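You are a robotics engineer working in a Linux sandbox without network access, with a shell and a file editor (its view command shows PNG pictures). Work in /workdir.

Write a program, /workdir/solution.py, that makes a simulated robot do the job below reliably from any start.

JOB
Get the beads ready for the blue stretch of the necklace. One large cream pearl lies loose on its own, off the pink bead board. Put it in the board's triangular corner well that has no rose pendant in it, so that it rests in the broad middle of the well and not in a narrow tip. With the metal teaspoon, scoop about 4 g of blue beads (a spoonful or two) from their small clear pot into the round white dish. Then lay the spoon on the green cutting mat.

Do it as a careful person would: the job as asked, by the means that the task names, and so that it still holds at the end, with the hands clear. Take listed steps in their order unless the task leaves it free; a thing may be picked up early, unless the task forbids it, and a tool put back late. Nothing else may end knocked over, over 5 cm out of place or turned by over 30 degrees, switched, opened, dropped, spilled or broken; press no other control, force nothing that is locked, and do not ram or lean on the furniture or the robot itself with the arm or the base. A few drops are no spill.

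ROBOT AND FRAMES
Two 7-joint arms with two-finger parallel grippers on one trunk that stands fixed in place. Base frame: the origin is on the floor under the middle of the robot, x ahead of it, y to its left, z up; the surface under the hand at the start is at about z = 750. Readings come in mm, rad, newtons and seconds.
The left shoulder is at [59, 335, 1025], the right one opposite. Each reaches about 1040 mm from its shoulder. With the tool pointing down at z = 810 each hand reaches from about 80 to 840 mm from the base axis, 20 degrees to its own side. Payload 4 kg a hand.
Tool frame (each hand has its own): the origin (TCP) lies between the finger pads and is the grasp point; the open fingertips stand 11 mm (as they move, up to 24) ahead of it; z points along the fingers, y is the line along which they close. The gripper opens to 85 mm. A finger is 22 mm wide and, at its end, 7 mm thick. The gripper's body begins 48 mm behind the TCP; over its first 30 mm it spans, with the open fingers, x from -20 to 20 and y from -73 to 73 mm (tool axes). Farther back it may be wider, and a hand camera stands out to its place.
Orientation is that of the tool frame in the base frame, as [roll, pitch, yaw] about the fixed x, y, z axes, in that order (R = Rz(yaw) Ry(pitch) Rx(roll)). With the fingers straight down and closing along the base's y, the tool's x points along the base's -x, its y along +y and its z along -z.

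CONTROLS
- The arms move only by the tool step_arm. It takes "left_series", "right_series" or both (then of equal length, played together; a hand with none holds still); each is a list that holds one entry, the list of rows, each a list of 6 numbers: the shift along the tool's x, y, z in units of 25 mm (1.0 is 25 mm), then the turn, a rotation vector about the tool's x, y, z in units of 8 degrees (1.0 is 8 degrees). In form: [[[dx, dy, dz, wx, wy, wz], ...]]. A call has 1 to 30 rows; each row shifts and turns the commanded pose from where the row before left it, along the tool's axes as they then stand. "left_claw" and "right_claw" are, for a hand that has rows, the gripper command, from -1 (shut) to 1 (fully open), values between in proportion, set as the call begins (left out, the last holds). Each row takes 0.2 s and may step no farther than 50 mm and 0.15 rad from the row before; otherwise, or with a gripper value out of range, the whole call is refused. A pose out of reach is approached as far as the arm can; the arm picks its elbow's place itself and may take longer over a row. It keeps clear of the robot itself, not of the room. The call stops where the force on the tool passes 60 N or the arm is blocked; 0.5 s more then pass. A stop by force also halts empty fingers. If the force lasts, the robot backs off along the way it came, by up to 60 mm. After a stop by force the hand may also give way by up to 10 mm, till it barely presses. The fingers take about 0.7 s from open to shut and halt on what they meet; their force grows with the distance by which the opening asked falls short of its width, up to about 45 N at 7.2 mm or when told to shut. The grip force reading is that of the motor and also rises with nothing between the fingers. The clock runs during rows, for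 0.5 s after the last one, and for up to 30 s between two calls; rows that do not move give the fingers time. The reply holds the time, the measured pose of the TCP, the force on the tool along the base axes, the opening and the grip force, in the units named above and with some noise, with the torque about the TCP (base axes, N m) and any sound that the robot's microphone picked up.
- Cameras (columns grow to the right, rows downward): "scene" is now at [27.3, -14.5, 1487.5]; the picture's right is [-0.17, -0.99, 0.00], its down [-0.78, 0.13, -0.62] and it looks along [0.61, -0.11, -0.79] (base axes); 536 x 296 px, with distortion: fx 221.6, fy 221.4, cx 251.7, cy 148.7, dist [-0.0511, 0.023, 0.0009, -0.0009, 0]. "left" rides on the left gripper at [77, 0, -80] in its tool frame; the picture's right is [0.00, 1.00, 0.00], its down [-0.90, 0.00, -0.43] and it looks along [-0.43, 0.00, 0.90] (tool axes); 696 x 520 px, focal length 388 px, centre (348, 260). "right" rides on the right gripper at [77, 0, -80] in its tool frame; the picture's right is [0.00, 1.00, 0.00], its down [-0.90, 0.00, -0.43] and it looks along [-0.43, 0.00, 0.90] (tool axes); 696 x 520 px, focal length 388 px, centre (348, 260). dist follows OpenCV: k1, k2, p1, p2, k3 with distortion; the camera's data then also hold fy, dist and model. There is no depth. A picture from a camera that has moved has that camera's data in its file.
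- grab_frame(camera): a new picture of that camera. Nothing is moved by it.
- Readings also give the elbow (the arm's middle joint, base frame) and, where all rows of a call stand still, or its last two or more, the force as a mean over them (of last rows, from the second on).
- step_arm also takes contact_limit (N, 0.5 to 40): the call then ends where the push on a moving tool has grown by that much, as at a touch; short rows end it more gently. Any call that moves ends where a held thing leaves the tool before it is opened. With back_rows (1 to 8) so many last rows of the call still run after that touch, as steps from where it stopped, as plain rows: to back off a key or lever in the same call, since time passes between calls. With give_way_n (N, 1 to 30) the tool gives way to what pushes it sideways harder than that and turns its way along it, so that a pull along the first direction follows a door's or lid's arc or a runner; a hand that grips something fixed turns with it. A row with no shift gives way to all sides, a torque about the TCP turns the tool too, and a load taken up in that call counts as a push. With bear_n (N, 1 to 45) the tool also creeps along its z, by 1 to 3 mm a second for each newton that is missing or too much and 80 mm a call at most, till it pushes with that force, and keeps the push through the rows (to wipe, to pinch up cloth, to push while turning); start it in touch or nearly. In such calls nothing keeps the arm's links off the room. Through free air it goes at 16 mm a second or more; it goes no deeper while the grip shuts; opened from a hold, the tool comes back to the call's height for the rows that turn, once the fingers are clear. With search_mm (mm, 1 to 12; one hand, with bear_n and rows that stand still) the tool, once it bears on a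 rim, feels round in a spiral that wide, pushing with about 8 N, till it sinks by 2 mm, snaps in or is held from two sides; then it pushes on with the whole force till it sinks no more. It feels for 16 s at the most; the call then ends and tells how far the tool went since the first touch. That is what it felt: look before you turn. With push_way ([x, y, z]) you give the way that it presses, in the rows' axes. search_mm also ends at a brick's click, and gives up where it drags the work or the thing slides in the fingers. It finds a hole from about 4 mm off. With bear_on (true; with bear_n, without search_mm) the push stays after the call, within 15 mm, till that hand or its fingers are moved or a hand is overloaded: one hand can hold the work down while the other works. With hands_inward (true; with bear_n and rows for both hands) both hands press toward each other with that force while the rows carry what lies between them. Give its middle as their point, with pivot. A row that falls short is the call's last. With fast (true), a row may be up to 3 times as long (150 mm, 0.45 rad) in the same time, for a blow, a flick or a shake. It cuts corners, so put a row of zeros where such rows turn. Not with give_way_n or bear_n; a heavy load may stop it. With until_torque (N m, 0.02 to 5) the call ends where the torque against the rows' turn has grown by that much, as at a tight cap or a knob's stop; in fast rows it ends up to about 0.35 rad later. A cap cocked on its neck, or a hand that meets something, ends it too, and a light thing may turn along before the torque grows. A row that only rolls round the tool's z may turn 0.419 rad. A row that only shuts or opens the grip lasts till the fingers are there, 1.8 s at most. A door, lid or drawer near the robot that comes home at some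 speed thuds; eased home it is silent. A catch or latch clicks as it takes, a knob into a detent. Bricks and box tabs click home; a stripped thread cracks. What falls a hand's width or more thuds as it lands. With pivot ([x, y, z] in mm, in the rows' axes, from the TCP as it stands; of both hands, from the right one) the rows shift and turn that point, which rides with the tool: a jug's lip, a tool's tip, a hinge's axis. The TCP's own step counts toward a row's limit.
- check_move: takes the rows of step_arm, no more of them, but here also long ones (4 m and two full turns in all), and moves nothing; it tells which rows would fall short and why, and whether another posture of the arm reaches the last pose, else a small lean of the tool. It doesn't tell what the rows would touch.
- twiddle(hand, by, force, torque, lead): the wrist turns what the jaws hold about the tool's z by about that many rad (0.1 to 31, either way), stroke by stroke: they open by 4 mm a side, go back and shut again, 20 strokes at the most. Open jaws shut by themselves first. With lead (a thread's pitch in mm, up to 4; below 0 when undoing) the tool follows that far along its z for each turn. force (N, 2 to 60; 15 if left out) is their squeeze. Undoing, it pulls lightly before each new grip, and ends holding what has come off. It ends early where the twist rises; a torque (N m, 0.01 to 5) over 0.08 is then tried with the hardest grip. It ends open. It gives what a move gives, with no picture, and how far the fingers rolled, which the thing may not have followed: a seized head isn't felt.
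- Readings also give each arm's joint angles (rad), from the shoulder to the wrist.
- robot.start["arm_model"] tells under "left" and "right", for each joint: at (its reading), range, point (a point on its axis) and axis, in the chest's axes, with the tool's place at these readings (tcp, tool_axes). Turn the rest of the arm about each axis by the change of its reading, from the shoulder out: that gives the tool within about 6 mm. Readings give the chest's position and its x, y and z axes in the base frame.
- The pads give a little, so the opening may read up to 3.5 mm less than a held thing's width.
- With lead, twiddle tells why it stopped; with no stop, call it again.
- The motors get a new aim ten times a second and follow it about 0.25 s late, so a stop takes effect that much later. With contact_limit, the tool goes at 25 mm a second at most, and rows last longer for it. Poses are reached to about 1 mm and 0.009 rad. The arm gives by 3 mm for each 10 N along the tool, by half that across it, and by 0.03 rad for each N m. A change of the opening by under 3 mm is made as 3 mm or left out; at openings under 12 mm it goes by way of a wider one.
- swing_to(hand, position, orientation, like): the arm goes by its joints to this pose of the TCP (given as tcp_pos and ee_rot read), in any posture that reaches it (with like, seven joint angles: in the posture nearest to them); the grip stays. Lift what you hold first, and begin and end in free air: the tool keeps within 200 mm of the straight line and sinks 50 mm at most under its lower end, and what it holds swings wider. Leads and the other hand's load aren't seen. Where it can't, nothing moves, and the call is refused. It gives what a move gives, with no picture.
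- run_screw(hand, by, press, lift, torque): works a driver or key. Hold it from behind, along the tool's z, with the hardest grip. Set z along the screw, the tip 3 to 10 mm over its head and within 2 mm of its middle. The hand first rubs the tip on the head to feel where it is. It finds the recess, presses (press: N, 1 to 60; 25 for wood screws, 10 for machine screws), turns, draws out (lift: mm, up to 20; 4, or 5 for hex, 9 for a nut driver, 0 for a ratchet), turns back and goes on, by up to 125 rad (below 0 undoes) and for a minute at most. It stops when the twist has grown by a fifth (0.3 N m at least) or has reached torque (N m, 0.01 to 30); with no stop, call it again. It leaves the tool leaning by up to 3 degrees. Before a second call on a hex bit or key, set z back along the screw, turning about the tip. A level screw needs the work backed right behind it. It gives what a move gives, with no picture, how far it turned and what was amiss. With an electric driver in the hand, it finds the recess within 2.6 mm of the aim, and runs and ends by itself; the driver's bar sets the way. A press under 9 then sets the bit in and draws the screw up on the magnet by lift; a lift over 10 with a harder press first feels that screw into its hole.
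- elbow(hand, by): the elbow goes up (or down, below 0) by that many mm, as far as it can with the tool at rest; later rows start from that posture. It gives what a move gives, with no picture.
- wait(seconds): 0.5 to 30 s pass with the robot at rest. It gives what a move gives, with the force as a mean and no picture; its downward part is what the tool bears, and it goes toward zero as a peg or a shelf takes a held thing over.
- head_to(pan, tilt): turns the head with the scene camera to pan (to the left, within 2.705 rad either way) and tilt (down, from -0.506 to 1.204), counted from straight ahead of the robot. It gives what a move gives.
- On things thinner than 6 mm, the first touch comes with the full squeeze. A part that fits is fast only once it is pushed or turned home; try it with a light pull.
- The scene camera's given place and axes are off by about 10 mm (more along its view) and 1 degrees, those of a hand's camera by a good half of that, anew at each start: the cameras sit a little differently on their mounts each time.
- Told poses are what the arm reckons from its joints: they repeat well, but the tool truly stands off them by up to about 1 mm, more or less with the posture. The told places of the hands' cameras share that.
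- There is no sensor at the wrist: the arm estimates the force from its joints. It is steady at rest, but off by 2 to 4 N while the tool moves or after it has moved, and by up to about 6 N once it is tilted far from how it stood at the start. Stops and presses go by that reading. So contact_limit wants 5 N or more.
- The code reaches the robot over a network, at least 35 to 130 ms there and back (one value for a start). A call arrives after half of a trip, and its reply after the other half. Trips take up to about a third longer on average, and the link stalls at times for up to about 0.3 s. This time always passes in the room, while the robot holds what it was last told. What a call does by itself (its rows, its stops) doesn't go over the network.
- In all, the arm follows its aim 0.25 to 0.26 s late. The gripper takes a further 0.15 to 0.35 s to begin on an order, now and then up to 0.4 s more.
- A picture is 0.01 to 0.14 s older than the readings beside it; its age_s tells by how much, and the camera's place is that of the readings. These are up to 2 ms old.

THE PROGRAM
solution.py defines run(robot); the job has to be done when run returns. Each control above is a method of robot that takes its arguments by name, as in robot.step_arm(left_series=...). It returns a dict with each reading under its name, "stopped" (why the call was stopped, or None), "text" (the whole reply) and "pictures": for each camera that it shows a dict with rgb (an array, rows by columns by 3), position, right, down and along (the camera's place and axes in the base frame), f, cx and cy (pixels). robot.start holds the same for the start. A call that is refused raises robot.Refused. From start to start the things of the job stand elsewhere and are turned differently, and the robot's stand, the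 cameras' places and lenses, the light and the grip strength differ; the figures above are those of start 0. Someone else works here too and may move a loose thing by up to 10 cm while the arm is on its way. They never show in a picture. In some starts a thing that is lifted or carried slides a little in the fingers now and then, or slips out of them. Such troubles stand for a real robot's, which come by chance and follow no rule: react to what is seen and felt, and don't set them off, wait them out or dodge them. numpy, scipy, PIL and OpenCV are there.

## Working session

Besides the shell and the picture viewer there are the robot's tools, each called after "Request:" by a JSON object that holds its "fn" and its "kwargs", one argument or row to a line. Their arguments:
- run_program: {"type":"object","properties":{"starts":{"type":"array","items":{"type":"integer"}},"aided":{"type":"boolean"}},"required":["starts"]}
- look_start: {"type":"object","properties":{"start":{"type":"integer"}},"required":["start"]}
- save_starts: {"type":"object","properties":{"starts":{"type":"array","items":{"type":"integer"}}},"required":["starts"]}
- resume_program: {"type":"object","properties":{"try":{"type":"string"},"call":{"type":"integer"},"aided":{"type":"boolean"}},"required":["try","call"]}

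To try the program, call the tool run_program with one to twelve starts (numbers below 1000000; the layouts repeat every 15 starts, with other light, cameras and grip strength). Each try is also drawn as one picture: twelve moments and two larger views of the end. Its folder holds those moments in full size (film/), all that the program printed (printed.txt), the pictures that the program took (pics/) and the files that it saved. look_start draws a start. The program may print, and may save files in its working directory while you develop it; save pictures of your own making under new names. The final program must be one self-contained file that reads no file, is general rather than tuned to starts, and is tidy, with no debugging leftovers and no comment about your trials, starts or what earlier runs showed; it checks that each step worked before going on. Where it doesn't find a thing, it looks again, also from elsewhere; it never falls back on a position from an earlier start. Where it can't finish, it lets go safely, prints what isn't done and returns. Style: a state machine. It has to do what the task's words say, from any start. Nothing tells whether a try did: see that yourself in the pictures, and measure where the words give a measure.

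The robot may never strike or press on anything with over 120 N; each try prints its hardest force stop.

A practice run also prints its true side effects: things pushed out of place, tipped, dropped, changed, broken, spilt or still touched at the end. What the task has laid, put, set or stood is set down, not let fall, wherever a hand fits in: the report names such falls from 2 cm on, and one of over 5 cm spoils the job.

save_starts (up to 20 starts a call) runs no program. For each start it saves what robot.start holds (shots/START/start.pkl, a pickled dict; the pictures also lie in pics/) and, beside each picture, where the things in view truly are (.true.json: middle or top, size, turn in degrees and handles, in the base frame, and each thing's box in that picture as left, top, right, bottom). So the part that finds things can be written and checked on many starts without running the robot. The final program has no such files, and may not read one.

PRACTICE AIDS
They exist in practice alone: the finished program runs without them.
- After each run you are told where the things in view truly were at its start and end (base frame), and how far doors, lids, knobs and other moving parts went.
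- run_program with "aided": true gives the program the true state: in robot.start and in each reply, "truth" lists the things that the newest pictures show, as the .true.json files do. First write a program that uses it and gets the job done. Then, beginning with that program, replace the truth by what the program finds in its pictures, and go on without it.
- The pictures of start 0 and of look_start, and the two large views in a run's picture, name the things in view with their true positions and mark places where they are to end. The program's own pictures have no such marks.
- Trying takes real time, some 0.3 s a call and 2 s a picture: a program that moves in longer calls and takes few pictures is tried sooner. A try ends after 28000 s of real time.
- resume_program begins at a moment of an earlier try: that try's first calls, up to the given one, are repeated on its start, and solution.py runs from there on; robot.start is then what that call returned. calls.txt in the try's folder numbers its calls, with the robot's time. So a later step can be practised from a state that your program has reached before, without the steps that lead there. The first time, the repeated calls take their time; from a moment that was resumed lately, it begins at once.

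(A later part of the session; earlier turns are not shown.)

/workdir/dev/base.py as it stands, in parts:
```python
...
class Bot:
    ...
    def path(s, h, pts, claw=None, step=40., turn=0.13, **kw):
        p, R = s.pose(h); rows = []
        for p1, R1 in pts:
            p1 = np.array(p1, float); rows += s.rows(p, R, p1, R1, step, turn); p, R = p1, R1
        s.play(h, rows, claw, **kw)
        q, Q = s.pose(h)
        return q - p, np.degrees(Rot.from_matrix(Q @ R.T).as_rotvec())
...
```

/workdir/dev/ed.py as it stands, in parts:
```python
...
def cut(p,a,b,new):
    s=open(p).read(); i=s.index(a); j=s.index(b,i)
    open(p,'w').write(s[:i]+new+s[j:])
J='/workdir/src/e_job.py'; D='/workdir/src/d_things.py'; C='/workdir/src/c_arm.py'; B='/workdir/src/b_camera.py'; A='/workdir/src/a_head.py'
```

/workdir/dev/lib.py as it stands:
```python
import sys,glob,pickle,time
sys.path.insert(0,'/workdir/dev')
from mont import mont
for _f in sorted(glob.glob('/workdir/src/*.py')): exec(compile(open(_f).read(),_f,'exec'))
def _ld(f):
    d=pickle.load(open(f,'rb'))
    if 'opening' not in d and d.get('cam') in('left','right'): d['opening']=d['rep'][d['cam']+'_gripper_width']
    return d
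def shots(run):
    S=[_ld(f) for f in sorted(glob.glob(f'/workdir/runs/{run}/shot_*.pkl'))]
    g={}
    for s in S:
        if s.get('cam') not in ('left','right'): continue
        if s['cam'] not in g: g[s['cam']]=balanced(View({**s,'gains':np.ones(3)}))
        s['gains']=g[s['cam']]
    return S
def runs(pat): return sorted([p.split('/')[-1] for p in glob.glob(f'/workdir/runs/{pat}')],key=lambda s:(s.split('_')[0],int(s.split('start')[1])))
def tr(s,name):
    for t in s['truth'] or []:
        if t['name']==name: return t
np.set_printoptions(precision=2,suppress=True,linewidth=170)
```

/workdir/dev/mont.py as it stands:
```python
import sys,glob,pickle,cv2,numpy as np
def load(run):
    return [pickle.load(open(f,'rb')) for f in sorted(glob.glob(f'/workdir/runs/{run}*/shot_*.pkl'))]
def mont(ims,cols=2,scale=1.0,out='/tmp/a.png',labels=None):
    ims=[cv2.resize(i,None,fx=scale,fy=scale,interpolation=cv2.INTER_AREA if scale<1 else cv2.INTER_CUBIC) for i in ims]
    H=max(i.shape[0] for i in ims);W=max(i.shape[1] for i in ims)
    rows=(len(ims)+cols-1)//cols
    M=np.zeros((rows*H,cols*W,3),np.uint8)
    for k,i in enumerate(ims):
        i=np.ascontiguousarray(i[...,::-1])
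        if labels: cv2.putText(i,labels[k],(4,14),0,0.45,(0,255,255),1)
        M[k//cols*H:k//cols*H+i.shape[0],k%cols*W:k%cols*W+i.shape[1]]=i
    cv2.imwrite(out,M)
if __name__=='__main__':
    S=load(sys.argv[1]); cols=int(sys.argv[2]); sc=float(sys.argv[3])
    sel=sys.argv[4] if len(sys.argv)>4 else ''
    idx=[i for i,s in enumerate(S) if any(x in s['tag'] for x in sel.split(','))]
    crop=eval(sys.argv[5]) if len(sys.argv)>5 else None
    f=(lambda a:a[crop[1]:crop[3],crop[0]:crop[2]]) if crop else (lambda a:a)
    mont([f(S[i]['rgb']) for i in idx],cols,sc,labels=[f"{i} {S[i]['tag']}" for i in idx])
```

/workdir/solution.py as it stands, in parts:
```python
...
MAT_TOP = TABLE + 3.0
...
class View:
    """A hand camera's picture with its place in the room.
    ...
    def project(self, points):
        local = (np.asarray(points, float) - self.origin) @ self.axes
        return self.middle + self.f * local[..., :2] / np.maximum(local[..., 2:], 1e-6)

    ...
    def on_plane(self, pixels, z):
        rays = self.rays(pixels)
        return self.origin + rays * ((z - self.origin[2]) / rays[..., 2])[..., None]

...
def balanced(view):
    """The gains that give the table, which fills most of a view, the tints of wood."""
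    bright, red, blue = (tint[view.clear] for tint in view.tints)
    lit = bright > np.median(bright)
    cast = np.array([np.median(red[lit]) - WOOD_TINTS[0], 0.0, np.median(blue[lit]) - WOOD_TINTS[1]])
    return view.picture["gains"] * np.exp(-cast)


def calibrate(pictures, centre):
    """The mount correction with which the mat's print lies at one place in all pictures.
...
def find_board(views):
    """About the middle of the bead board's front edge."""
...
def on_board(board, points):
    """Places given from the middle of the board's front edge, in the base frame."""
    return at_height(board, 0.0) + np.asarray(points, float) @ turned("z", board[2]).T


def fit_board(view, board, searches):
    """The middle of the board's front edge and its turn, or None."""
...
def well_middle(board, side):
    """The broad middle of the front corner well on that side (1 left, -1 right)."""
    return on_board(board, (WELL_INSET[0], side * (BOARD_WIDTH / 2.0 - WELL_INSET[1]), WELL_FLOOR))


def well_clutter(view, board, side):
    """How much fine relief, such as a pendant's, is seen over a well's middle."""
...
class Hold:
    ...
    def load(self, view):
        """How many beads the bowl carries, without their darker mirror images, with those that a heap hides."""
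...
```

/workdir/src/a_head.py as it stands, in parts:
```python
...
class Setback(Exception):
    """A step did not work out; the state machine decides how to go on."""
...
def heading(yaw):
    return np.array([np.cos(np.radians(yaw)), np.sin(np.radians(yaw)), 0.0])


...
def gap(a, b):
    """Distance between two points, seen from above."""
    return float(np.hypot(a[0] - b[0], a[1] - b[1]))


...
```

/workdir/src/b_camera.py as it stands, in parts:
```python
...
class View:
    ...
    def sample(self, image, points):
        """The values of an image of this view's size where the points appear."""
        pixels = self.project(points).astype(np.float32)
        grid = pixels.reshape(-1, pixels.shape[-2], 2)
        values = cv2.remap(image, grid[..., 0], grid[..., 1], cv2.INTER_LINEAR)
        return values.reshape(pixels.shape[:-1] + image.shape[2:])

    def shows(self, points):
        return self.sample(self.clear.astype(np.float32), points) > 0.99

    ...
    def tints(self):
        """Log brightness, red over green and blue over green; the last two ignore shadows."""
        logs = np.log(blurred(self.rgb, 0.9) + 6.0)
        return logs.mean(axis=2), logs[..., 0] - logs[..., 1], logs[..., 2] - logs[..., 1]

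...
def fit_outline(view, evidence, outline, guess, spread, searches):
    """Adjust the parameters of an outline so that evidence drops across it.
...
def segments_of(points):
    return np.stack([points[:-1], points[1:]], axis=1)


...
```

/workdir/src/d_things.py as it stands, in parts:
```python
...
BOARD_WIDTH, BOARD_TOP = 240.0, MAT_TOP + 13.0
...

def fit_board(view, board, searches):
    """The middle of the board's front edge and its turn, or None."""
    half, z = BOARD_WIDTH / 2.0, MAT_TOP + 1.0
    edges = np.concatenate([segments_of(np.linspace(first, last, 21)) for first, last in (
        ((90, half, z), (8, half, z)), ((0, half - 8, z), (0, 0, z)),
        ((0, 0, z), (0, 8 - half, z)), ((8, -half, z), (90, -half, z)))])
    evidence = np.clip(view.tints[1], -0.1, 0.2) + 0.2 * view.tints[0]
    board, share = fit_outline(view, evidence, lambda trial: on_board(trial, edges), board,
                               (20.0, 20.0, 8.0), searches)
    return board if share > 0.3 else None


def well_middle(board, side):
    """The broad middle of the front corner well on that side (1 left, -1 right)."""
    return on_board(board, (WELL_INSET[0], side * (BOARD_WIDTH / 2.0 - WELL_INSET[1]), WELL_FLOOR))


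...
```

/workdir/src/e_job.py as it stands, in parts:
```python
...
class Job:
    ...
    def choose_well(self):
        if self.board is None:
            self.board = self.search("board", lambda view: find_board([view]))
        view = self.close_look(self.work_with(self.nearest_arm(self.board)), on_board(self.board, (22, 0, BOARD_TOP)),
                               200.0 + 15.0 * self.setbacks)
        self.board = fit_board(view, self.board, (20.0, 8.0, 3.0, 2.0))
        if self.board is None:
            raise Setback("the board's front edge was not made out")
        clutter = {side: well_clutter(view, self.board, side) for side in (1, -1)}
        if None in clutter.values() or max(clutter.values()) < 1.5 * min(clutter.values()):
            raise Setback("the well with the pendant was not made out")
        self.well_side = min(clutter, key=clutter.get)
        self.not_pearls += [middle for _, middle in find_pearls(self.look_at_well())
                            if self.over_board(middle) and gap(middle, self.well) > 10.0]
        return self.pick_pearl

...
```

```bash
cd /workdir; sed -n 1330,1375p solution.py; cat > /tmp/r.py <<'E'
import sys,json
sys.path.insert(0,'/workdir/dev'); sys.path.insert(0,'/tmp')
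from lib import *
def load_run(d):
    P=sorted(f for f in glob.glob(f'/workdir/runs/{d}/pics/*.png') if not f.split('/')[-1].startswith('000'))
    S=[]
    for f in P:
        j=json.load(open(f[:-4]+'.json'))
        j['rgb']=cv2.imread(f)[...,::-1]; j['name']=f.split('/')[-1]; j['cam']='left' if 'left' in j['name'] else 'right'
        j['opening']=85.0
        S.append(j)
    g={}
    for s in S:
        if s['cam'] not in g: g[s['cam']]=balanced(View({**s,'gains':np.ones(3)}))
        s['gains']=g[s['cam']]
    return S
if __name__=='__main__':
    S=load_run('032_start7081')
    print([s['name'] for s in S[:17]])
    m={}
    for cam,idx in (('left',range(2,7)),('right',range(7,12))):
        pics=[S[i] for i in idx]
        v=View(pics[0]); t=v.on_plane(v.middle,MAT_TOP)
        m[cam],n=calibrate(pics,t+[30,0,0]); print(cam,m[cam],n)
    V=[View(s,m[s['cam']]) for s in S]
    b=find_board(V[:2]); print('coarse',b)
    b1=fit_board(V[12],b,(20,8,3,2)); print('fit',b1)
    print({sd:well_clutter(V[12],b1,sd) for sd in (1,-1)})
    b2=fit_board(V[13],b1,(6,2,2)); print(b2, well_middle(b2,-1))
    b3=fit_board(V[16],b2,(6,2,2)); print(b3, well_middle(b3,-1))
    ims=[]
    for k,bb in ((0,b),(1,b),(12,b1),(13,b2),(16,b3)):
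        a=np.ascontiguousarray(S[k]['rgb']).copy()
        if k<2: a[V[k].pink]=(255,0,255)
        pts=on_board(bb,[(90,120,754),(0,120,754),(0,-120,754),(90,-120,754)])
        cv2.polylines(a,[V[k].project(pts).astype(np.int32)],False,(255,255,0),1)
        ims.append(a)
    mont(ims,3,0.8)
E
python3 /tmp/r.py
```

```text
        arm.move([over_well], 20.0)
        arm.move([raised(release, 16.0)], 10.0)
        if arm.opening < 5.0:
            raise Setback("the pearl slipped out")
        arm.lower(raised(release, 1.5))
        if arm.pose[0][2] > release[0][2] + 7.0:
            self.well_side = None
            raise Setback("the fingers came down on the well's rim")
        arm.grip(arm.opening + 4.0)
        self.picked_at = None
        arm.move([raised(arm.pose, 25.0)], 6.0)
        return self.check_pearl

    def check_pearl(self):
        view = self.look_at_well()
        self.pearl = self.likeliest_pearl(find_pearls(view, self.well, 100.0), 0.1)
        if self.pearl is None or gap(self.pearl, self.well) > 8.0:
            raise Setback("the pearl is not in the middle of the well")
        return self.part_done()

    # ------------------------------------------------------------ taking the spoon

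    def spoon_way(self, hold, vessel, yaw, marks):
        return [hold.pose(vessel + ahead * heading(yaw) + height * UP, yaw, dip) for ahead, height, dip in marks]

    def spoon_points(self, spoon):
        return spoon[0] + spoon_outline()[::4] @ turned("z", spoon[1]).T

    def round_trip(self, hold, yaw, pour_yaw):
        """The poses that bound one trip from the pot to the dish."""
        in_pot = ((0, CARRY, 0), SCOOP_IN[0], SCOOP_UNDER[0], SCOOP_UNDER[-1], SCOOP_OUT[-1])
        return (self.spoon_way(hold, self.pot, yaw, in_pot)
                + self.spoon_way(hold, self.dish, pour_yaw, ((8, CARRY, 0), POUR[-1])))

    def good_trips(self, arm):
        """The headings for scooping and pouring that leave an arm the most room."""
        pairs = [(yaw, yaw + turn) for yaw in YAWS for turn in (-70.0, -35.0, 0.0, 35.0, 70.0)]
        room, _ = arm.reach.enter([self.round_trip(Hold(), *pair) for pair in pairs])
        best = {}
        for k in np.argsort(-room):
            if room[k] > 0.1:
                best.setdefault(pairs[k][0], pairs[k])
        return list(best.values())[:10]

    def grasp_ways(self, spoon, trips):
        """Ways to take the lying spoon and go on to scoop and pour, turning either way round."""
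['005_left.png', '009_right.png', '015_left.png', '018_left.png', '022_left.png', '025_left.png', '029_left.png', '036_right.png', '039_right.png', '043_right.png', '046_right.png', '050_right.png', '054_right.png', '057_right.png', '062_right.png', '064_right.png', '080_right.png']
left [ 0.85 -2.99  6.44 -0.01  0.   -0.  ] 1514
right [-3.72 -3.12  5.78  0.    0.   -0.  ] 1709
coarse [700.63 -56.4    0.  ]
fit [703.82 -57.32   0.56]
{1: 0.07016462832689285, -1: 0.03748725354671478}
[703.79 -57.37   0.57] [ 742.73 -141.29  755.  ]
[703.8  -57.75   0.6 ] [ 742.78 -141.65  755.  ]
```

View /tmp/a.png

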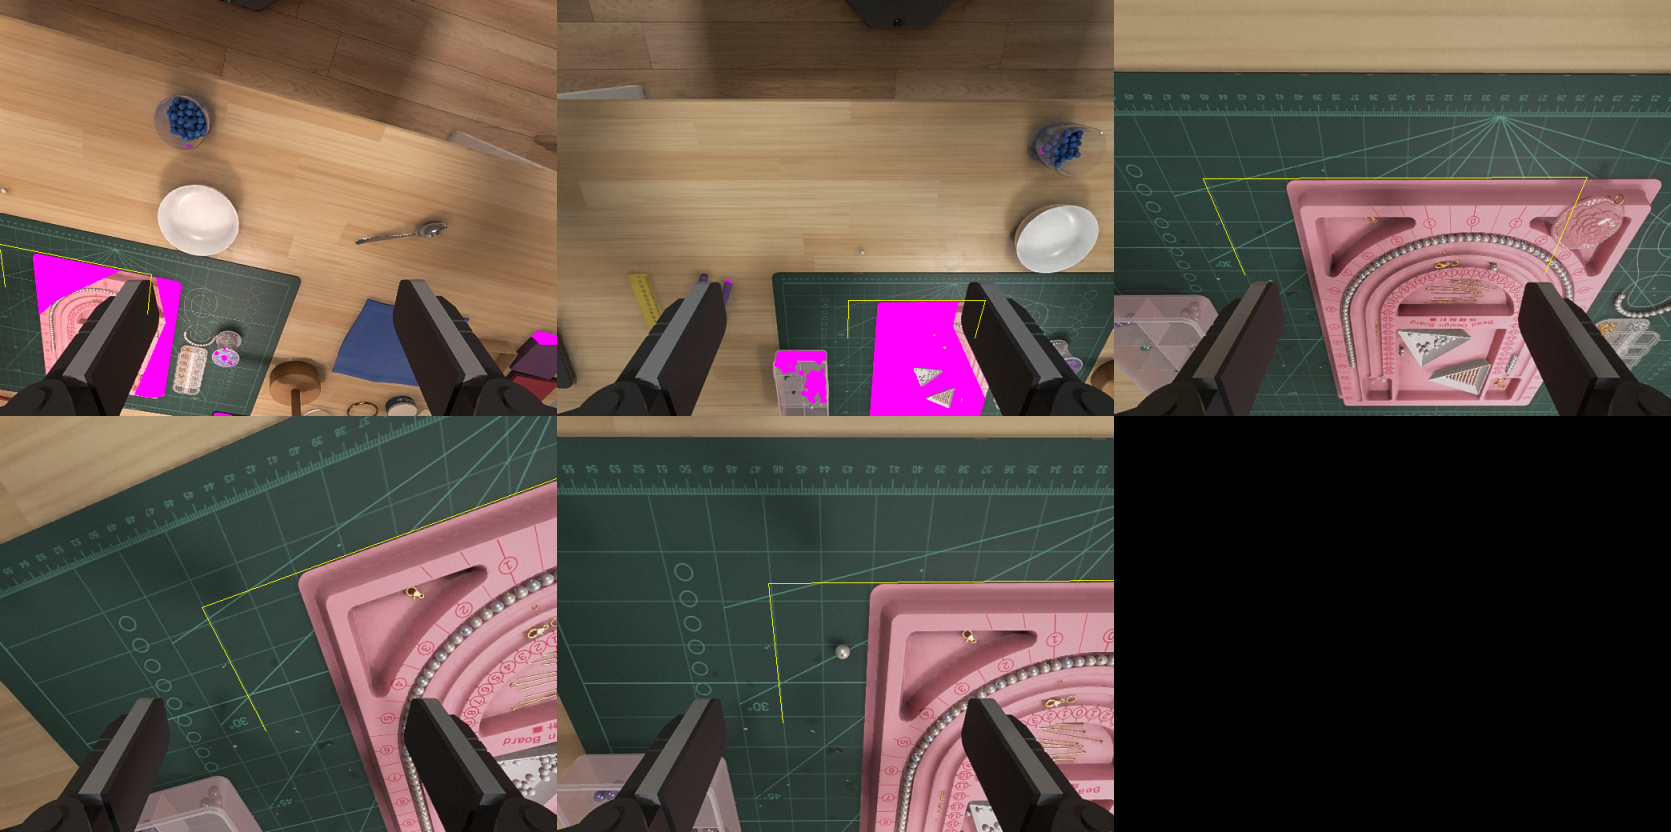

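```bash
cd /workdir; cat dev/ed.py; python3 - <<'E'
import re
p='/workdir/src/d_things.py'; s=open(p).read()
old=s[s.index('def fit_board('):s.index('def well_middle(')]
new='''def board_is_at(view, board):
    """Whether the pink ends at the board's front and at each of its sides in view, of which there has to be one."""
    half, z = BOARD_WIDTH / 2.0, MAT_TOP + 5.0
    pink, steps = view.pink.astype(np.float32), []
    for first, last, outward in (((10, half, z), (80, half, z), 90.0), ((10, -half, z), (80, -half, z), -90.0),
                                 ((0, half - 10, z), (0, 10 - half, z), 180.0)):
        inside, outside = (on_board(board, np.linspace(first, last, 24) + by * heading(outward)) for by in (-6.0, 6.0))
        seen = view.shows(inside) & view.shows(outside)
        if seen.mean() > 0.25:
            steps.append(np.mean((view.sample(pink, inside) - view.sample(pink, outside))[seen]))
    return len(steps) > 1 and min(steps) > 0.6


'''+old.replace("return board if share > 0.3 else None","return board if share > 0.3 and board_is_at(view, board) else None")
s=s.replace(old,new); open(p,'w').write(s)
p='/workdir/src/e_job.py'; s=open(p).read()
old='''        self.board = fit_board(view, self.board, (20.0, 8.0, 3.0, 2.0))
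        if self.board is None:
            raise Setback("the board's front edge was not made out")
'''
new='''        expected, self.board = self.board, find_board([view])
        if self.board is None:
            raise Setback("the board is not where it was seen")
        if gap(self.board, expected) > 20.0:
            return self.choose_well
        self.board = fit_board(view, self.board, (20.0, 8.0, 3.0, 2.0))
        if self.board is None:
            raise Setback("the board's edges were not made out")
'''
assert old in s
s=s.replace(old,new); open(p,'w').write(s)
E
cat > /tmp/t1.py <<'E'
import sys
sys.path.insert(0,'/tmp')
from r import *
from multiprocessing import Pool
cv2.setNumThreads(1)
def steps_of(view,board):
    half, z = BOARD_WIDTH / 2.0, MAT_TOP + 5.0
    pink, steps = view.pink.astype(np.float32), []
    for first, last, outward in (((10, half, z), (80, half, z), 90.0), ((10, -half, z), (80, -half, z), -90.0),
                                 ((0, half - 10, z), (0, 10 - half, z), 180.0)):
        inside, outside = (on_board(board, np.linspace(first, last, 24) + by * heading(outward)) for by in (-6.0, 6.0))
        seen = view.shows(inside) & view.shows(outside)
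        if seen.mean() > 0.25:
            steps.append(round(float(np.mean((view.sample(pink, inside) - view.sample(pink, outside))[seen])),2))
    return steps
def one(d):
    S=load_run(d); m={}
    for cam,idx in (('left',range(2,7)),('right',range(7,12))):
        pics=[S[i] for i in idx]
        v=View(pics[0]); t=v.on_plane(v.middle,MAT_TOP)
        m[cam],n=calibrate(pics,t+[30,0,0])
    V=[View(s,m[s['cam']]) for s in S[:20]]
    b=find_board(V[:2]); c=find_board([V[12]])
    b1=fit_board(V[12],c,(20,8,3,2))
    if b1 is None: return f'{d} coarse {b} close {c} FIT NONE'
    cl={sd:round(well_clutter(V[12],b1,sd) or -1,3) for sd in (1,-1)}
    b2=fit_board(V[13],b1,(6,2,2))
    return f'{d[4:]} coarse {(b-b1)[:2]} close {(c-b1)[:2]} {steps_of(V[12],b1)} {list(cl.values())} {None if b2 is None else steps_of(V[13],b2)}'
if __name__=='__main__':
    with Pool(4) as p:
        for l in p.map(one,runs('031*')+runs('032*')): print(l)
E
nproc; time python3 /tmp/t1.py
```

```text
def edit(p, pairs):
    s=open(p).read()
    for a,b in pairs:
        assert s.count(a)==1, (s.count(a), a)
        s=s.replace(a,b)
    open(p,'w').write(s)
def cut(p,a,b,new):
    s=open(p).read(); i=s.index(a); j=s.index(b,i)
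    open(p,'w').write(s[:i]+new+s[j:])
J='/workdir/src/e_job.py'; D='/workdir/src/d_things.py'; C='/workdir/src/c_arm.py'; B='/workdir/src/b_camera.py'; A='/workdir/src/a_head.py'
2
start60 coarse [-0.22  1.9 ] close [0.59 0.58] [0.71, 1.0, 1.0] [0.051, 0.014] [1.0, 1.0]
start61 coarse [-0.27 -0.31] close [-1.57  0.38] [1.0, 1.0, 1.0] [0.043, 0.011] [1.0, 1.0]
start62 coarse [-0.07  0.1 ] close [0.02 0.25] [1.0, 1.0, 1.0] [0.038, 0.009] [1.0, 1.0]
start63 coarse [ -0.52 -28.59] close [0.68 0.13] [1.0, 1.0, 1.0] [0.044, 0.01] [1.0, 1.0, 1.0]
start64 coarse [-0.7  0.5] close [0.48 0.19] [1.0, 1.0, 1.0] [0.058, 0.013] [1.0, 1.0]
start65 coarse [1.81 1.78] close [0.75 0.12] [1.0, 1.0, 1.0] [0.042, 0.009] [1.0, 1.0]
start66 coarse [1.72 0.7 ] close [-0.03  2.15] [1.0, 1.0, 1.0] [0.05, 0.012] [1.0, 1.0]
start67 coarse [0.74 2.  ] close [ 1.35 -0.05] [1.0, 1.0, 1.0] [0.046, 0.009] [1.0, 1.0]
start68 coarse [ -0.8  -12.09] close [ 1.39 -0.66] [1.0, 1.0, 1.0] [0.043, 0.01] [1.0, 1.0]
start69 coarse [-0.1  -4.46] close [0.01 0.84] [1.0, 1.0, 1.0] [0.039, 0.009] [1.0, 1.0]
start70 coarse [-1.24  1.44] close [-0.94  0.25] [1.0, 1.0, 1.0] [0.068, 0.01] [1.0, 1.0]
start71 coarse [0.12 1.59] close [0.9  0.93] [1.0, 1.0, 1.0] [0.045, 0.011] [1.0, 1.0]
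start72 coarse [0.9  1.72] close [0.84 0.8 ] [1.0, 1.0, 1.0] [0.044, 0.01] [1.0, 1.0]
start74 coarse [0.32 0.85] close [0.04 1.28] [1.0, 1.0, 1.0] [0.033, 0.01] [1.0, 1.0]
start1075 coarse [0.22 0.98] close [0.58 1.77] [1.0, 1.0, 1.0] [0.066, 0.011] [1.0, 1.0]
start2076 coarse [-1.69 -0.53] close [-0.76  0.88] [0.96, 1.0, 1.0] [0.047, 0.014] [1.0, 1.0]
start3077 coarse [-1.36  1.56] close [-0.87  1.53] [1.0, 1.0, 1.0] [0.053, 0.011] [1.0, 1.0]
start4078 coarse [1.18 1.53] close [-0.3   0.83] [1.0, 1.0, 1.0] [0.04, 0.011] [1.0, 1.0]
start5079 coarse [0.5  1.13] close [1.34 0.59] [1.0, 1.0, 1.0] [0.041, 0.008] [1.0, 1.0]
start6080 coarse [0.41 1.61] close [1.47 0.43] [1.0, 1.0, 1.0] [0.055, 0.01] [1.0, 1.0]
start7081 coarse [ -2.67 -49.19] close [-1.17  3.51] [1.0, 1.0, 1.0] [0.055, 0.011] [1.0, 1.0]
start8082 coarse [-2.88  2.41] close [2.38 1.22] [1.0, 1.0, 1.0] [0.052, 0.009] [1.0, 1.0]
start9083 coarse [ -0.02 -10.41] close [ 1.56 -1.  ] [1.0, 1.0, 1.0] [0.042, 0.011] [1.0, 1.0]
start10084 coarse [1.56 4.46] close [-0.65 -0.06] [1.0, 1.0, 1.0] [0.061, 0.013] [1.0, 1.0]
real	4m49.261s
user	9m6.341s
sys	0m7.670s
```

```bash
cd /workdir; sed -i 's/return len(steps) > 1 and min(steps) > 0.6/return len(steps) > 1 and min(steps) > 0.35/' src/d_things.py; cat > /tmp/t2.py <<'E'
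import sys
sys.path.insert(0,'/tmp')
from t1 import *
def two(d):
    out=[]
    for f in sorted(glob.glob(f'/workdir/runs/{d}/shot_*.pkl'))[10:24]:
        s=pickle.load(open(f,'rb'))
        if s.get('tag') not in ('choose_well','check_pearl') or 'gains' not in s or 'mount' not in s: continue
        v=View(s,s['mount']); b=s['state']['board']
        if b is None: continue
        first = b[2]==0.0
        if first:
            c=find_board([v]); b1=fit_board(v,c,(20,8,3,2))
            out.append((d,'first',None if b1 is None else min(steps_of(v,b1)), None if b1 is None else gap(c,b1), gap(c,b), False if b1 is None else any(board_is_at(v,b1+[0,dy,0]) for dy in (-60,-40,-25,-12,12,25,40,60))))
        else:
            b1=fit_board(v,b,(6,2,2))
            out.append((d,s['tag'],None if b1 is None else min(steps_of(v,b1)),0,0, False if b1 is None else any(board_is_at(v,b1+[0,dy,0]) for dy in (-60,-40,-25,-12,12,25,40,60))))
    return out
if __name__=='__main__':
    R=[d for d in runs('0[12]*') if int(d[:3])>=15]
    with Pool(2) as p: O=sum(p.map(two,R),[])
    print(len(R),len(O))
    for o in O:
        if o[2] is None or o[2]<0.9 or o[3]>5 or o[4]>20 or o[5]: print(o)
E
time python3 /tmp/t2.py
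```

```text
82 159
('027_start51', 'first', None, None, 2.623881748315196, False)
real	0m8.657s
user	0m6.194s
sys	0m1.377s
```

```bash
cd /workdir; sed -n 1375,1757p solution.py
```

```text
        """Ways to take the lying spoon and go on to scoop and pour, turning either way round."""
        hold = Hold()
        grasp = hold.pose(*spoon)
        lifted = hold.pose(at_height(spoon[0], TABLE + CARRY), spoon[1])
        ways = []
        for trip in trips:
            poses = self.round_trip(hold, *trip)
            middle = between(lifted, poses[0], 2)[0]
            for turn in (0.0, 180.0):
                ways.append([lifted, grasp, lifted, (middle[0], turned("z", turn) @ middle[1]), *poses])
        return ways

    def plan_spoon(self):
        """Choose the hand that takes the spoon, or a place where it has to be laid first."""
        if self.spoon is None:
            self.spoon_is_turned = False
            self.spoon = self.search("spoon", find_spoon, self.arm.pose[0])
        if self.ahead[0] == "spoon":
            self.spoon_goals = self.mat_places()
            return self.shift_spoon
        if self.pot is None:
            self.pot = self.search("pot", find_pot)
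        if self.dish is None:
            self.dish = self.search("dish", find_dish)
        trips = {arm: self.good_trips(arm) for arm in self.arms}
        trips = {arm: found for arm, found in trips.items() if found}
        if not trips:
            self.pot = self.dish = None
            raise Setback("neither hand can scoop from the pot into the dish")
        room = {arm: arm.reach.enter(self.grasp_ways(self.spoon, trips[arm]))[0].max() for arm in trips}
        arm = max(room, key=lambda arm: room[arm] - gap(arm.reach.shoulder, self.spoon[0]) / 3000.0)
        enough_room = 0.06 if self.spoon_is_turned else 0.16
        if room[arm] > enough_room and self.hand_clearance([Hold().pose(*self.spoon)]) > 4.0:
            self.trips = trips[arm]
            self.work_with(arm)
            return self.take_spoon
        self.spoon_goals = self.better_spoon_places(trips)
        return self.shift_spoon

    def better_spoon_places(self, trips):
        """Free places on the table from which a hand can take the spoon to scoop, with their costs."""
        here = self.spoon_points(self.spoon)
        middle = self.spoon[0] - SPOON_LENGTH / 2.0 * heading(self.spoon[1])
        nearest = min(here[:, 0].min(), self.pot[0] - POT_RADIUS, self.dish[0] - DISH_RADIUS + 15.0)
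        shifts = sorted(itertools.product(np.arange(-180.0, 181.0, 30.0), repeat=2), key=lambda shift: np.hypot(*shift))
        places = []
        for yaw in YAWS[::2]:
            for shift in shifts:
                spoon = at_height(middle + [*shift, 0.0], TABLE + SPOON_RIM) + SPOON_LENGTH / 2.0 * heading(yaw), yaw
                points = self.spoon_points(spoon)
                if (nearest <= points[:, 0].min() and points[:, 0].max() < self.mat[0] - 12.0
                        and self.clearance(points) > 30.0 and self.hand_clearance([Hold().pose(*spoon)]) > 20.0):
                    places.append((spoon, np.hypot(*shift) / 1000.0))
                    break
        rated = []
        for spoon, cost in places:
            room = max(arm.reach.enter(self.grasp_ways(spoon, trips[arm][:5]))[0].max() for arm in trips)
            if room > 0.12:
                rated.append((spoon, cost - min(room, AMPLE_ROOM)))
        if not rated:
            raise Setback("there is no free place from which to take the spoon")
        return rated

    def see_spoon(self, expected):
        """Update the lying spoon's place from a close picture; tells whether it is about as expected."""
        view = self.arm.look()
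        self.spoon = find_spoon(view) or fit_spoon(view, *expected, (6.0, 3.0, 1.5))
        if self.spoon is None:
            raise Setback("the spoon is not where it was seen")
        self.note_vessels(view)
        return gap(self.spoon[0], expected[0]) < 15.0 and abs(wrapped(self.spoon[1] - expected[1])) < 12.0

    def upright_grasp(self, spoon, behind_tip, side):
        """The pose that pinches the lying spoon's handle from straight above."""
        return spoon[0] - behind_tip * heading(spoon[1]) + (FINGER_TIP - SPOON_RIM) * UP, tool_frame(spoon[1] + side)

    def pinch_spoon(self, grasp):
        """Pinch the handle, after a light touch on it that levels a spoon which rests askew."""
        arm = self.arm
        arm.move([raised(grasp, 19.0)], 6.0, opening=0.0)
        arm.lower(raised(grasp, 3.0))
        arm.move([raised(grasp, 19.0)], 6.0)
        arm.grip(26.0)
        self.pinch(grasp, 14.0, 4.5, 9.5)

    def shift_spoon(self):
        """Pick the spoon from above and lay it at one of the goals."""
        behind_tip = max((80.0, 100.0, 65.0, 120.0), key=lambda behind: min(
            20.0, self.hand_clearance([self.upright_grasp(self.spoon, behind, 0.0)])))
        goals = sorted(self.spoon_goals, key=lambda goal: goal[1] + gap(goal[0][0], self.spoon[0]) / 2000.0)[:60]
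        choices = list(itertools.product(goals, (0.0, 180.0), (0.0, 180.0)))

        def way(spoon, choice, height=CARRY):
            (goal, _), side, turn = choice
            grasp, release = (self.upright_grasp(place, behind_tip, side) for place in (spoon, goal))
            lifted, over = raised(grasp, height), raised(release, height)
            middle = between(lifted, over, 2)[0]
            return [raised(grasp, 110.0), grasp, lifted, (middle[0], turned("z", turn) @ middle[1]), over, release]

        costs = [cost + (turn + abs(wrapped(goal[1] - self.spoon[1]))) / 2000.0 for (goal, cost), _, turn in choices]
        choice = choices[self.begin_with_either(self.spoon[0], [way(self.spoon, choice) for choice in choices],
                                                costs, FULLY_OPEN)]
        if not self.see_spoon(self.spoon):
            return self.plan_spoon
        arm, spoon, self.spoon_home, self.spoon = self.arm, self.spoon, self.spoon, None
        arm.move([raised(way(spoon, choice)[1], 50.0)], opening=30.0)
        self.pinch_spoon(way(spoon, choice)[1])
        swept = np.array([(along, 0.0, FINGER_TIP) for along in np.linspace(-behind_tip, behind_tip, 9)])
        for height in (12.0, DISH_HEIGHT + 12.0, CARRY)[self.ahead[0] == "spoon":]:
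            lifted, middle, over, release = way(spoon, choice, height)[2:]
            poses = subdivided(lifted, [middle, over], 15.0, 0.15)
            carried = np.concatenate([place + swept @ frame.T for place, frame in poses])
            if self.hand_clearance(poses) > 5.0 and self.clearance(carried) > 20.0:
                break
        arm.move([lifted], 10.0)
        arm.move([middle, over, raised(release, 8.0)], 20.0)
        self.set_down(release)
        self.spoon, self.spoon_is_turned = choice[0][0], True
        return self.check_spoon if self.ahead[0] == "spoon" else self.plan_spoon

    def take_spoon(self):
        arm, spoon, self.spoon = self.arm, self.spoon, None
        arm.begin(self.grasp_ways(spoon, self.trips), opening=60.0)
        if not self.see_spoon(spoon):
            self.spoon_is_turned = False
            return self.plan_spoon
        spoon, self.spoon = self.spoon, None
        arm.move([raised(Hold().pose(*spoon), 30.0)], 20.0, opening=26.0)
        spoon = fit_spoon(arm.look(), *spoon, (3.0, 1.5))
        if spoon is None:
            raise Setback("the spoon is not where it was seen")
        self.pinch_spoon(Hold().pose(*spoon))
        self.hold, self.spoon_home = Hold(opening=arm.opening), spoon
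        arm.move([self.hold.pose(at_height(spoon[0], TABLE + CARRY), spoon[1])], 12.0)
        seen = self.hold.felt(arm.opening).seen(arm.look(), roll=4.0)
        if seen is None or not seen.is_secure:
            return self.put_back
        return self.check_load if self.scoops else self.aim_at_pot

    # ------------------------------------------------------------ getting back a spoon that slipped out

    def look_in_vessels(self):
        """Look from three sides whether the spoon that slipped out leans in the pot or the dish."""
        views, matches = [], []
        for vessel, radius, height, slopes, way_out in (
                (self.pot, POT_RADIUS, POT_HEIGHT, np.arange(25.0, 61.0, 5.0), (SHED[-1], SCOOP_IN[0], SCOOP_OUT[-1])),
                (self.dish, DISH_RADIUS, DISH_HEIGHT, np.arange(-25.0, 26.0, 5.0), POUR + POUR_OUT)):
            if vessel is None or gap(vessel, self.lost_at) > radius + SPOON_LENGTH:
                continue
            arm = self.work_with(self.nearest_arm(vessel))
            turns = np.array([0.0, 20.0, -20.0, 40.0, -40.0])
            for yaw in (170.0, 90.0, 10.0):
                arm.begin([[aimed(vessel + 70.0 * UP, 250.0, -arm.sign * (yaw + turn))] for turn in turns],
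                          np.abs(turns) / 100.0, FULLY_OPEN)
                views.append(arm.look())
            score, tip, yaw, dip = leaning_match(views[-3:], vessel + height * UP, radius, slopes)
            if score > 0.28 and all(np.linalg.norm(tip - other) > 8.0 for other in self.not_spoons):
                matches.append((score, tip, yaw, dip, vessel, way_out))
        # Only a spoon that lies flat appears at the same place of the table from two sides.
        lying = [spoon for spoon in map(find_spoon, views) if spoon is not None]
        agreed = [one for one, other in itertools.combinations(lying, 2) if gap(one[0], other[0]) < 8.0]
        if matches and not agreed:
            self.leaning = max(matches, key=lambda match: match[0])[1:]
            return self.free_spoon
        self.spoon, self.spoon_is_turned = next(iter(agreed + lying), None), False
        return self.plan_spoon

    def free_spoon(self):
        """Take the leaning spoon by its handle and tip what it carries into the same vessel."""
        tip, yaw, dip, vessel, way_out = self.leaning
        holds, ways, costs = [], [], []
        for behind_tip, steeper in itertools.product((98.0, 110.0, 122.0), (0.0, 20.0)):
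            hold = Hold(behind_tip, min(0.0, dip) - steeper)
            place, frame = hold.pose(tip, yaw, dip)
            before, grasp = ((place + depth * frame[:, 2], frame) for depth in (-45.0, 4.0))
            over = at_height(before[0], OVER_SPOON), frame
            holds.append(hold)
            ways.append([over, before, grasp, *self.spoon_way(hold, vessel, yaw, way_out)])
            costs.append(max(0.0, 12.0 - self.hand_clearance([grasp])) / 10.0 + behind_tip / 300.0 + steeper / 200.0)
        k = self.begin_with_either(vessel, ways, costs, 36.0)
        arm, (over, before, grasp) = self.arm, ways[k][:3]
        arm.move([before], 15.0)
        arm.lower(grasp)
        if not EMPTY < arm.grip(0.0) < 9.5:
            self.not_spoons.append(tip)
            arm.grip(36.0)
            arm.move([before, over], 15.0)
            raise Setback("the fingers missed")
        self.hold = Hold(*holds[k].parameters, opening=arm.opening)
        self.picked_at, self.lost_at = self.hold.pose(*self.spoon_home), None
        self.fumbles, self.counted = MOST_FUMBLES, False
        self.guide(vessel, yaw, way_out, 6.0, 0.06)
        self.load = 0
        return self.put_back

    # ------------------------------------------------------------ scooping and pouring

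    def sight(self, vessel, yaw, aside, height=72.0):
        """The pose from which the camera looks down on a vessel past the empty spoon."""
        return self.hold.pose(vessel + 30.0 * heading(yaw) + aside * heading(yaw + 90.0) + height * UP, yaw, 30.0)

    def feel_hold(self):
        """Follow a slide of the spoon by the fingers' opening; tells whether there was one."""
        slid = self.arm.opening > FLAT and abs(self.arm.opening - self.hold.opening) > 0.25
        if slid:
            self.hold = self.hold.felt(self.arm.opening)
        return slid

    def see_hold(self, view):
        """Follow the spoon as it slides and turns in the fingers; tells whether it was made out."""
        if self.arm.opening < FLAT:
            raise Setback("the spoon has turned on its side")
        self.feel_hold()
        seen = self.hold.seen(view)
        self.hold = seen or self.hold
        return seen is not None

    def guide(self, vessel, yaw, marks, step, turn=0.13):
        """Lead the bowl's tip along a way through a vessel."""
        self.feel_hold()
        self.arm.move(self.spoon_way(self.hold, vessel, yaw, marks), step, turn)

    def check_load(self):
        """Choose what to do by the number of beads on the spoon."""
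        view = self.arm.look()
        self.see_hold(view)
        self.load = self.hold.load(view)
        if self.load == 0:
            return self.aim_at_pot if self.counted else self.weigh
        at_most = self.load + self.load // 5
        return self.pour if self.beads == 0 or self.beads + at_most <= MOST_BEADS else self.shed

    def aim_at_pot(self):
        arm, hold = self.arm, self.hold
        if self.pot is None or self.dish is None or not hold.can_scoop:
            return self.put_back
        choices = list(itertools.product(YAWS, (-70.0, -35.0, 0.0, 35.0, 70.0), (55.0, -55.0)))
        ways = [[self.sight(self.pot, yaw, aside, CARRY), *self.round_trip(hold, yaw, yaw + turn)]
                for yaw, turn, aside in choices]
        costs = [abs(turn) / 1000.0
                 + 0.05 * (gap(self.pot + aside * heading(yaw + 90.0), self.dish) < DISH_RADIUS + 35.0)
                 for yaw, turn, aside in choices]
        self.scoop_yaw, turn, _ = choices[arm.begin(ways, costs)]
        self.pour_yaw = self.scoop_yaw + turn
        expected, view = self.pot, arm.look()
        self.pot = find_pot(view)
        if self.pot is None:
            arm.move([raised(arm.pose, 120.0)])
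            self.pot = find_pot(arm.look())
            return self.aim_at_pot
        if gap(self.pot, expected) > 15.0:
            return self.aim_at_pot
        if not self.see_hold(view):
            raise Setback("the spoon's bowl was not made out")
        return self.scoop if self.hold.can_scoop else self.put_back

    def scoop(self):
        arm, pot, yaw = self.arm, self.pot, self.scoop_yaw
        arm.move(self.spoon_way(self.hold, pot, yaw, ((-10, CARRY, 50), SCOOP_IN[0])), 20.0)
        if self.feel_hold() or arm.opening < FLAT or not heap_is_at(arm.look(), pot):
            arm.move([raised(arm.pose, 20.0)], 20.0)
            return self.aim_at_pot
        self.guide(pot, yaw, SCOOP_IN[1:], 10.0)
        self.guide(pot, yaw, SCOOP_UNDER, 5.0, 0.05)
        self.guide(pot, yaw, SCOOP_UP + SCOOP_OUT, 5.0, 0.05)
        self.scoops, self.shed_dip = self.scoops + 1, 0.0
        return self.check_load

    def shed(self):
        """Tip some beads back into the pot, a little more steeply each time."""
        if self.pot is None:
            return self.put_back
        ways = [self.spoon_way(self.hold, self.pot, yaw, (SCOOP_OUT[-1], SHED[-1])) for yaw in YAWS]
        self.scoop_yaw = yaw = YAWS[self.arm.begin(ways, np.abs(wrapped(YAWS - self.scoop_yaw)) / 50.0, loaded=True)]
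        self.shed_dip = min(SHED[-1][2], max(self.shed_dip + 2.5, np.interp(MOST_BEADS - self.beads, *zip(*SHED_DIPS))))
        marks = np.array(SCOOP_OUT[::-1] + SHED)
        steepest = [np.interp(self.shed_dip, marks[:, 2], column) for column in marks.T]
        down = [*marks[marks[:, 2] < self.shed_dip], steepest]
        self.guide(self.pot, yaw, down, 8.0, 0.06)
        self.guide(self.pot, yaw, down[-2::-1], 8.0, 0.09)
        return self.check_load

    def pour(self):
        arm = self.arm
        if self.dish is None:
            self.shed_dip = SHED[-1][2]
            return self.shed
        ways = [self.spoon_way(self.hold, self.dish, yaw, ((8, CARRY, 0), POUR[-1])) for yaw in YAWS]
        self.pour_yaw = yaw = YAWS[arm.begin(ways, np.abs(wrapped(YAWS - self.pour_yaw)) / 500.0, loaded=True)]
        expected, self.dish = self.dish, find_dish(arm.look())
        if self.dish is None:
            arm.move([raised(arm.pose, 140.0)], 20.0)
            self.dish = find_dish(arm.look())
            arm.move([raised(arm.pose, -140.0)], 20.0)
        if self.dish is None or gap(self.dish, expected) > 15.0:
            return self.pour
        lane = self.dish + POUR_LANES[self.pours % len(POUR_LANES)] * heading(yaw + 90.0)
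        self.pours, self.counted = self.pours + 1, False
        for _ in range(3):
            self.guide(lane, yaw, POUR, 6.0, 0.06)
            self.guide(lane, yaw, POUR_OUT, 10.0)
            self.feel_hold()
            self.load = self.hold.load(arm.look())
            if self.load == 0:
                break
        return self.weigh

    def weigh(self):
        """Count the beads in the dish from two sides, since one may hide another."""
        arm, counts = self.arm, []
        if self.dish is None:
            return self.put_back
        costs = np.abs(wrapped(YAWS - self.pour_yaw)) / 100.0
        for aside in (70.0, -70.0):
            arm.begin([[self.sight(self.dish, yaw, aside)] for yaw in YAWS], costs)
            counts.append(count_in_dish(arm.look(), self.dish))
        self.beads, self.counted, self.fumbles = max(counts), True, 0
        if self.beads > MOST_BEADS + 2:
            self.leave_part()
            return self.resume
        return self.part_done() if self.beads >= FEWEST_BEADS - (self.scoops > 3) else self.aim_at_pot

    # ------------------------------------------------------------ putting the spoon down

    def mat_places(self):
        """Places for the spoon on the bare mat, with room for the hand, and how snug each is."""
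        front, right, left = self.mat
        chart = Chart((front + 100.0, (right + left) / 2.0), 420.0, 3.0, MAT_TOP)
        greens = [view.sample(closed(view.green, 3).astype(np.uint8), chart.points) for view in self.mat_views]
        bare = closed(np.any(greens, axis=0), 1)
        on_mat, unhindered = (ndimage.distance_transform_edt(mask) * chart.cell
                              for mask in (bare, bare | (chart.points[..., 0] < front + 15.0)))

        def least(distances, points):
            return ndimage.map_coordinates(distances, chart.cells(points).T, order=0).min()

        places = []
        for middle in chart.points[::5, ::5][on_mat[::5, ::5] > 25.0]:
            for yaw in YAWS:
                spoon = middle + SPOON_RIM * UP + SPOON_LENGTH / 2.0 * heading(yaw), yaw
                margin = least(on_mat, spoon[0] - np.arange(0.0, 141.0, 20.0)[:, None] * heading(yaw))
                if margin > 22.0 and middle[0] < front + 160.0:
                    place, frame = Hold().pose(*spoon)
                    hand = place + GRIPPER @ frame.T
                    if (least(unhindered, hand[hand[:, 2] < MAT_TOP + 45.0]) > 6.0
                            and self.clearance(np.concatenate([hand, self.spoon_points(spoon)])) > 12.0):
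                        places.append((spoon, max(0.0, 42.0 - margin) / 80.0))
        if not places:
            raise Setback("there is no bare place on the mat")
        return places

    def lay_at(self, places):
        """Lay the held spoon down at the best of some places."""
        arm = self.arm
        ways = [[self.hold.pose(at_height(tip, TABLE + CARRY), yaw), self.hold.pose(tip, yaw)]
                for (tip, yaw), _ in places]
        costs = [cost + gap(tip, arm.pose[0]) / 2000.0 for (tip, _), cost in places]
        spoon = places[arm.begin(ways, costs, loaded=self.load > 0)][0]
        if arm.opening > FLAT:
            self.see_hold(arm.look())
        release = self.hold.pose(*spoon)
        ground = spoon[0][2] - SPOON_RIM
        release = raised(release, max(0.0, ground + 0.5 - (release[0] + release[1] @ Hold.CORNER)[2]))
        arm.move([raised(release, 10.0)], 12.0)
        self.set_down(release)
        self.spoon, self.spoon_is_turned = spoon, True

    def lay_spoon(self):
        self.lay_at(self.mat_places())
        return self.check_spoon

    def check_spoon(self):
        self.arm.grip(FULLY_OPEN)
        self.see_spoon(self.spoon)
        front, right, left = self.mat
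        points = self.spoon_points(self.spoon)
        if points[:, 0].min() < front or points[:, 1].min() < right or points[:, 1].max() > left:
            raise Setback("the spoon does not lie wholly on the mat")
        return self.part_done()


def run(robot):
    Job(robot).run()
```

```bash
cd /workdir; cat > /tmp/t3.py <<'E'
import sys
sys.path.insert(0,'/tmp')
from t1 import *
ims=[]
for f in sorted(glob.glob(f'/workdir/runs/027_start51/shot_*.pkl'))[10:24]:
    s=pickle.load(open(f,'rb'))
    if s['tag']!='choose_well': continue
    v=View(s,s['mount']); b=s['state']['board']; print(b, find_board([v]), steps_of(v,b))
    a=s['rgb'].copy(); ims.append(a.copy()); a[v.pink]=(255,0,255); ims.append(a)
mont(ims,2,0.9)
E
python3 /tmp/t3.py
```

```text
[655.56 -57.5    0.  ] [656.32 -60.01   0.  ] [0.43, 1.0, 1.0]
[655.83 -59.31   0.41] [658.07 -81.57   0.  ] [1.0, 1.0]
```

View /tmp/a.png

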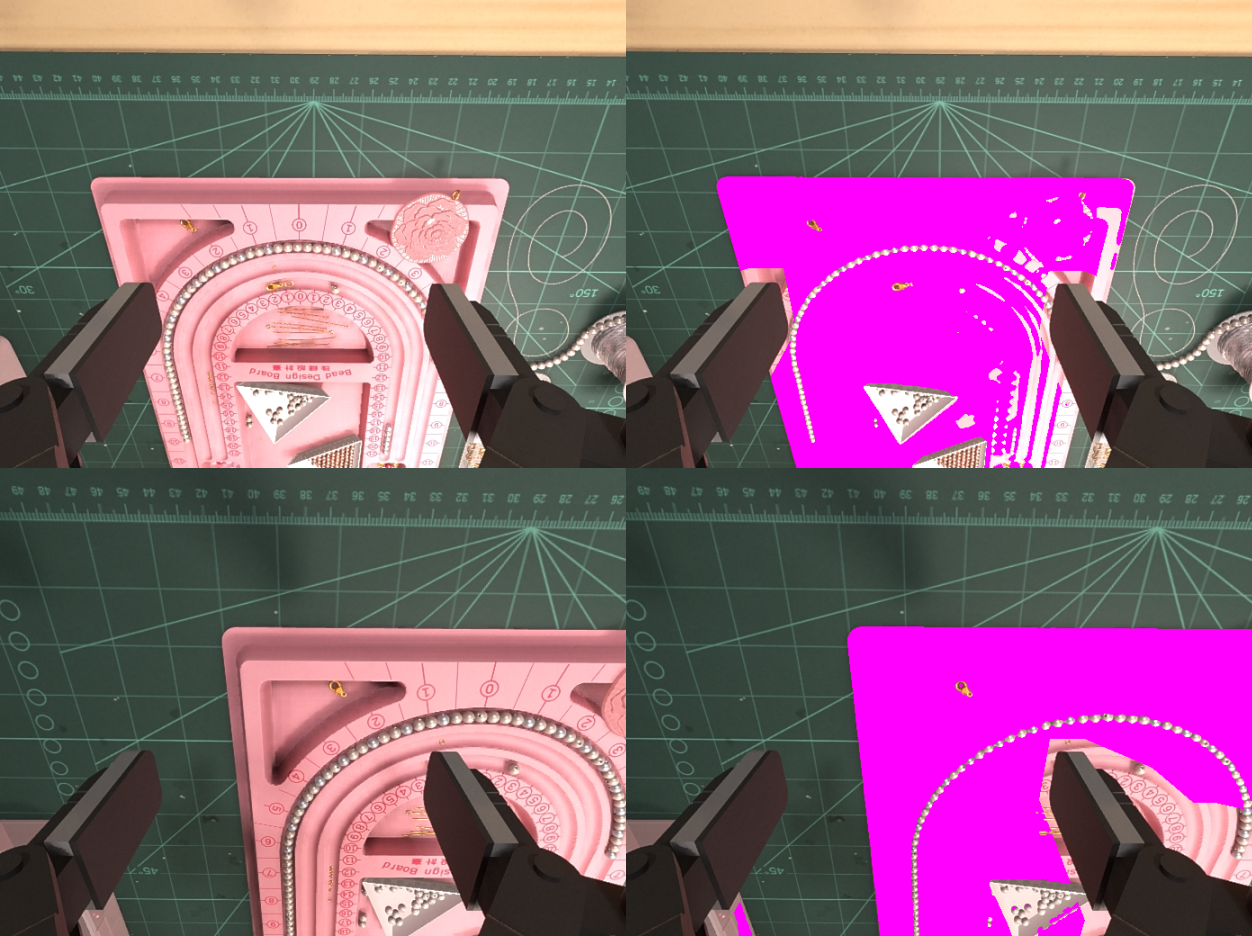

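```bash
cd /workdir; python3 - <<'E'
import sys; sys.path.insert(0,'dev')
from ed import *
cut(D,'def board_is_at(','def well_middle(','''def board_contrast(view, evidence, board):
    """The least drop of evidence across the board's front and its sides in view, of which there has to be one."""
    half, z = BOARD_WIDTH / 2.0, MAT_TOP + 5.0
    drops = []
    for first, last, outward in (((10, half, z), (80, half, z), 90.0), ((10, -half, z), (80, -half, z), -90.0),
                                 ((0, half - 10, z), (0, 10 - half, z), 180.0)):
        inside, outside = (on_board(board, np.linspace(first, last, 24) + by * heading(outward)) for by in (-6.0, 6.0))
        seen = view.shows(inside) & view.shows(outside)
        if seen.mean() > 0.25:
            drops.append(np.median((view.sample(evidence, inside) - view.sample(evidence, outside))[seen]))
    return min(drops) if len(drops) > 1 else 0.0


def fit_board(view, board, searches):
    """The middle of the board's front edge and its turn, or None."""
    half, z = BOARD_WIDTH / 2.0, MAT_TOP + 1.0
    edges = np.concatenate([segments_of(np.linspace(first, last, 21)) for first, last in (
        ((90, half, z), (8, half, z)), ((0, half - 8, z), (0, 0, z)),
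        ((0, 0, z), (0, 8 - half, z)), ((8, -half, z), (90, -half, z)))])
    evidence = np.clip(view.tints[1], -0.1, 0.2) + 0.2 * view.tints[0]
    board, share = fit_outline(view, evidence, lambda trial: on_board(trial, edges), board,
                               (20.0, 20.0, 8.0), searches)
    return board if share > 0.3 and board_contrast(view, evidence, board) > 0.18 else None


''')
E
cat > /tmp/t2.py <<'E'
import sys
sys.path.insert(0,'/tmp')
from t1 import *
def two(d):
    out=[]
    for f in sorted(glob.glob(f'/workdir/runs/{d}/shot_*.pkl'))[10:24]:
        s=pickle.load(open(f,'rb'))
        if s.get('tag') not in ('choose_well','check_pearl') or 'gains' not in s or 'mount' not in s: continue
        v=View(s,s['mount']); b=s['state']['board']
        if b is None: continue
        ev=np.clip(v.tints[1], -0.1, 0.2) + 0.2 * v.tints[0]
        b1=fit_board(v,find_board([v]),(20,8,3,2)) if b[2]==0.0 else fit_board(v,b,(6,2,2))
        if b1 is None: out.append((d,-9,-9,-9)); continue
        wrong=max(board_contrast(v,ev,b1+[dx,dy,0]) for dx,dy in [(0,y) for y in (-80,-60,-40,-25,-12,12,25,40,60,80)]+[(x,0) for x in (-60,-40,-25,-12,12,25,40,60)])
        # fits begun far off: either refused or right
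        off=0
        for dy in (-60,-45,-30,30,45,60):
            b2=fit_board(v,b1+[0,dy,0],(20,8,3,2) if b[2]==0.0 else (6,2,2))
            if b2 is not None: off=max(off,gap(b1,b2))
        out.append((d,board_contrast(v,ev,b1),wrong,off))
    return out
if __name__=='__main__':
    R=[d for d in runs('0[12]*') if int(d[:3])>=15]
    with Pool(2) as p: O=sum(p.map(two,R),[])
    A=np.array([o[1:] for o in O]); print(len(O), np.percentile(A,[0,2,50,98,100],axis=0))
E
time python3 /tmp/t2.py
```

```text
159 [[0.31 0.04 0.  ]
 [0.33 0.05 0.  ]
 [0.38 0.09 0.  ]
 [0.41 0.12 0.  ]
 [0.41 0.13 0.  ]]
real	0m8.593s
user	0m15.046s
sys	0m0.459s
```

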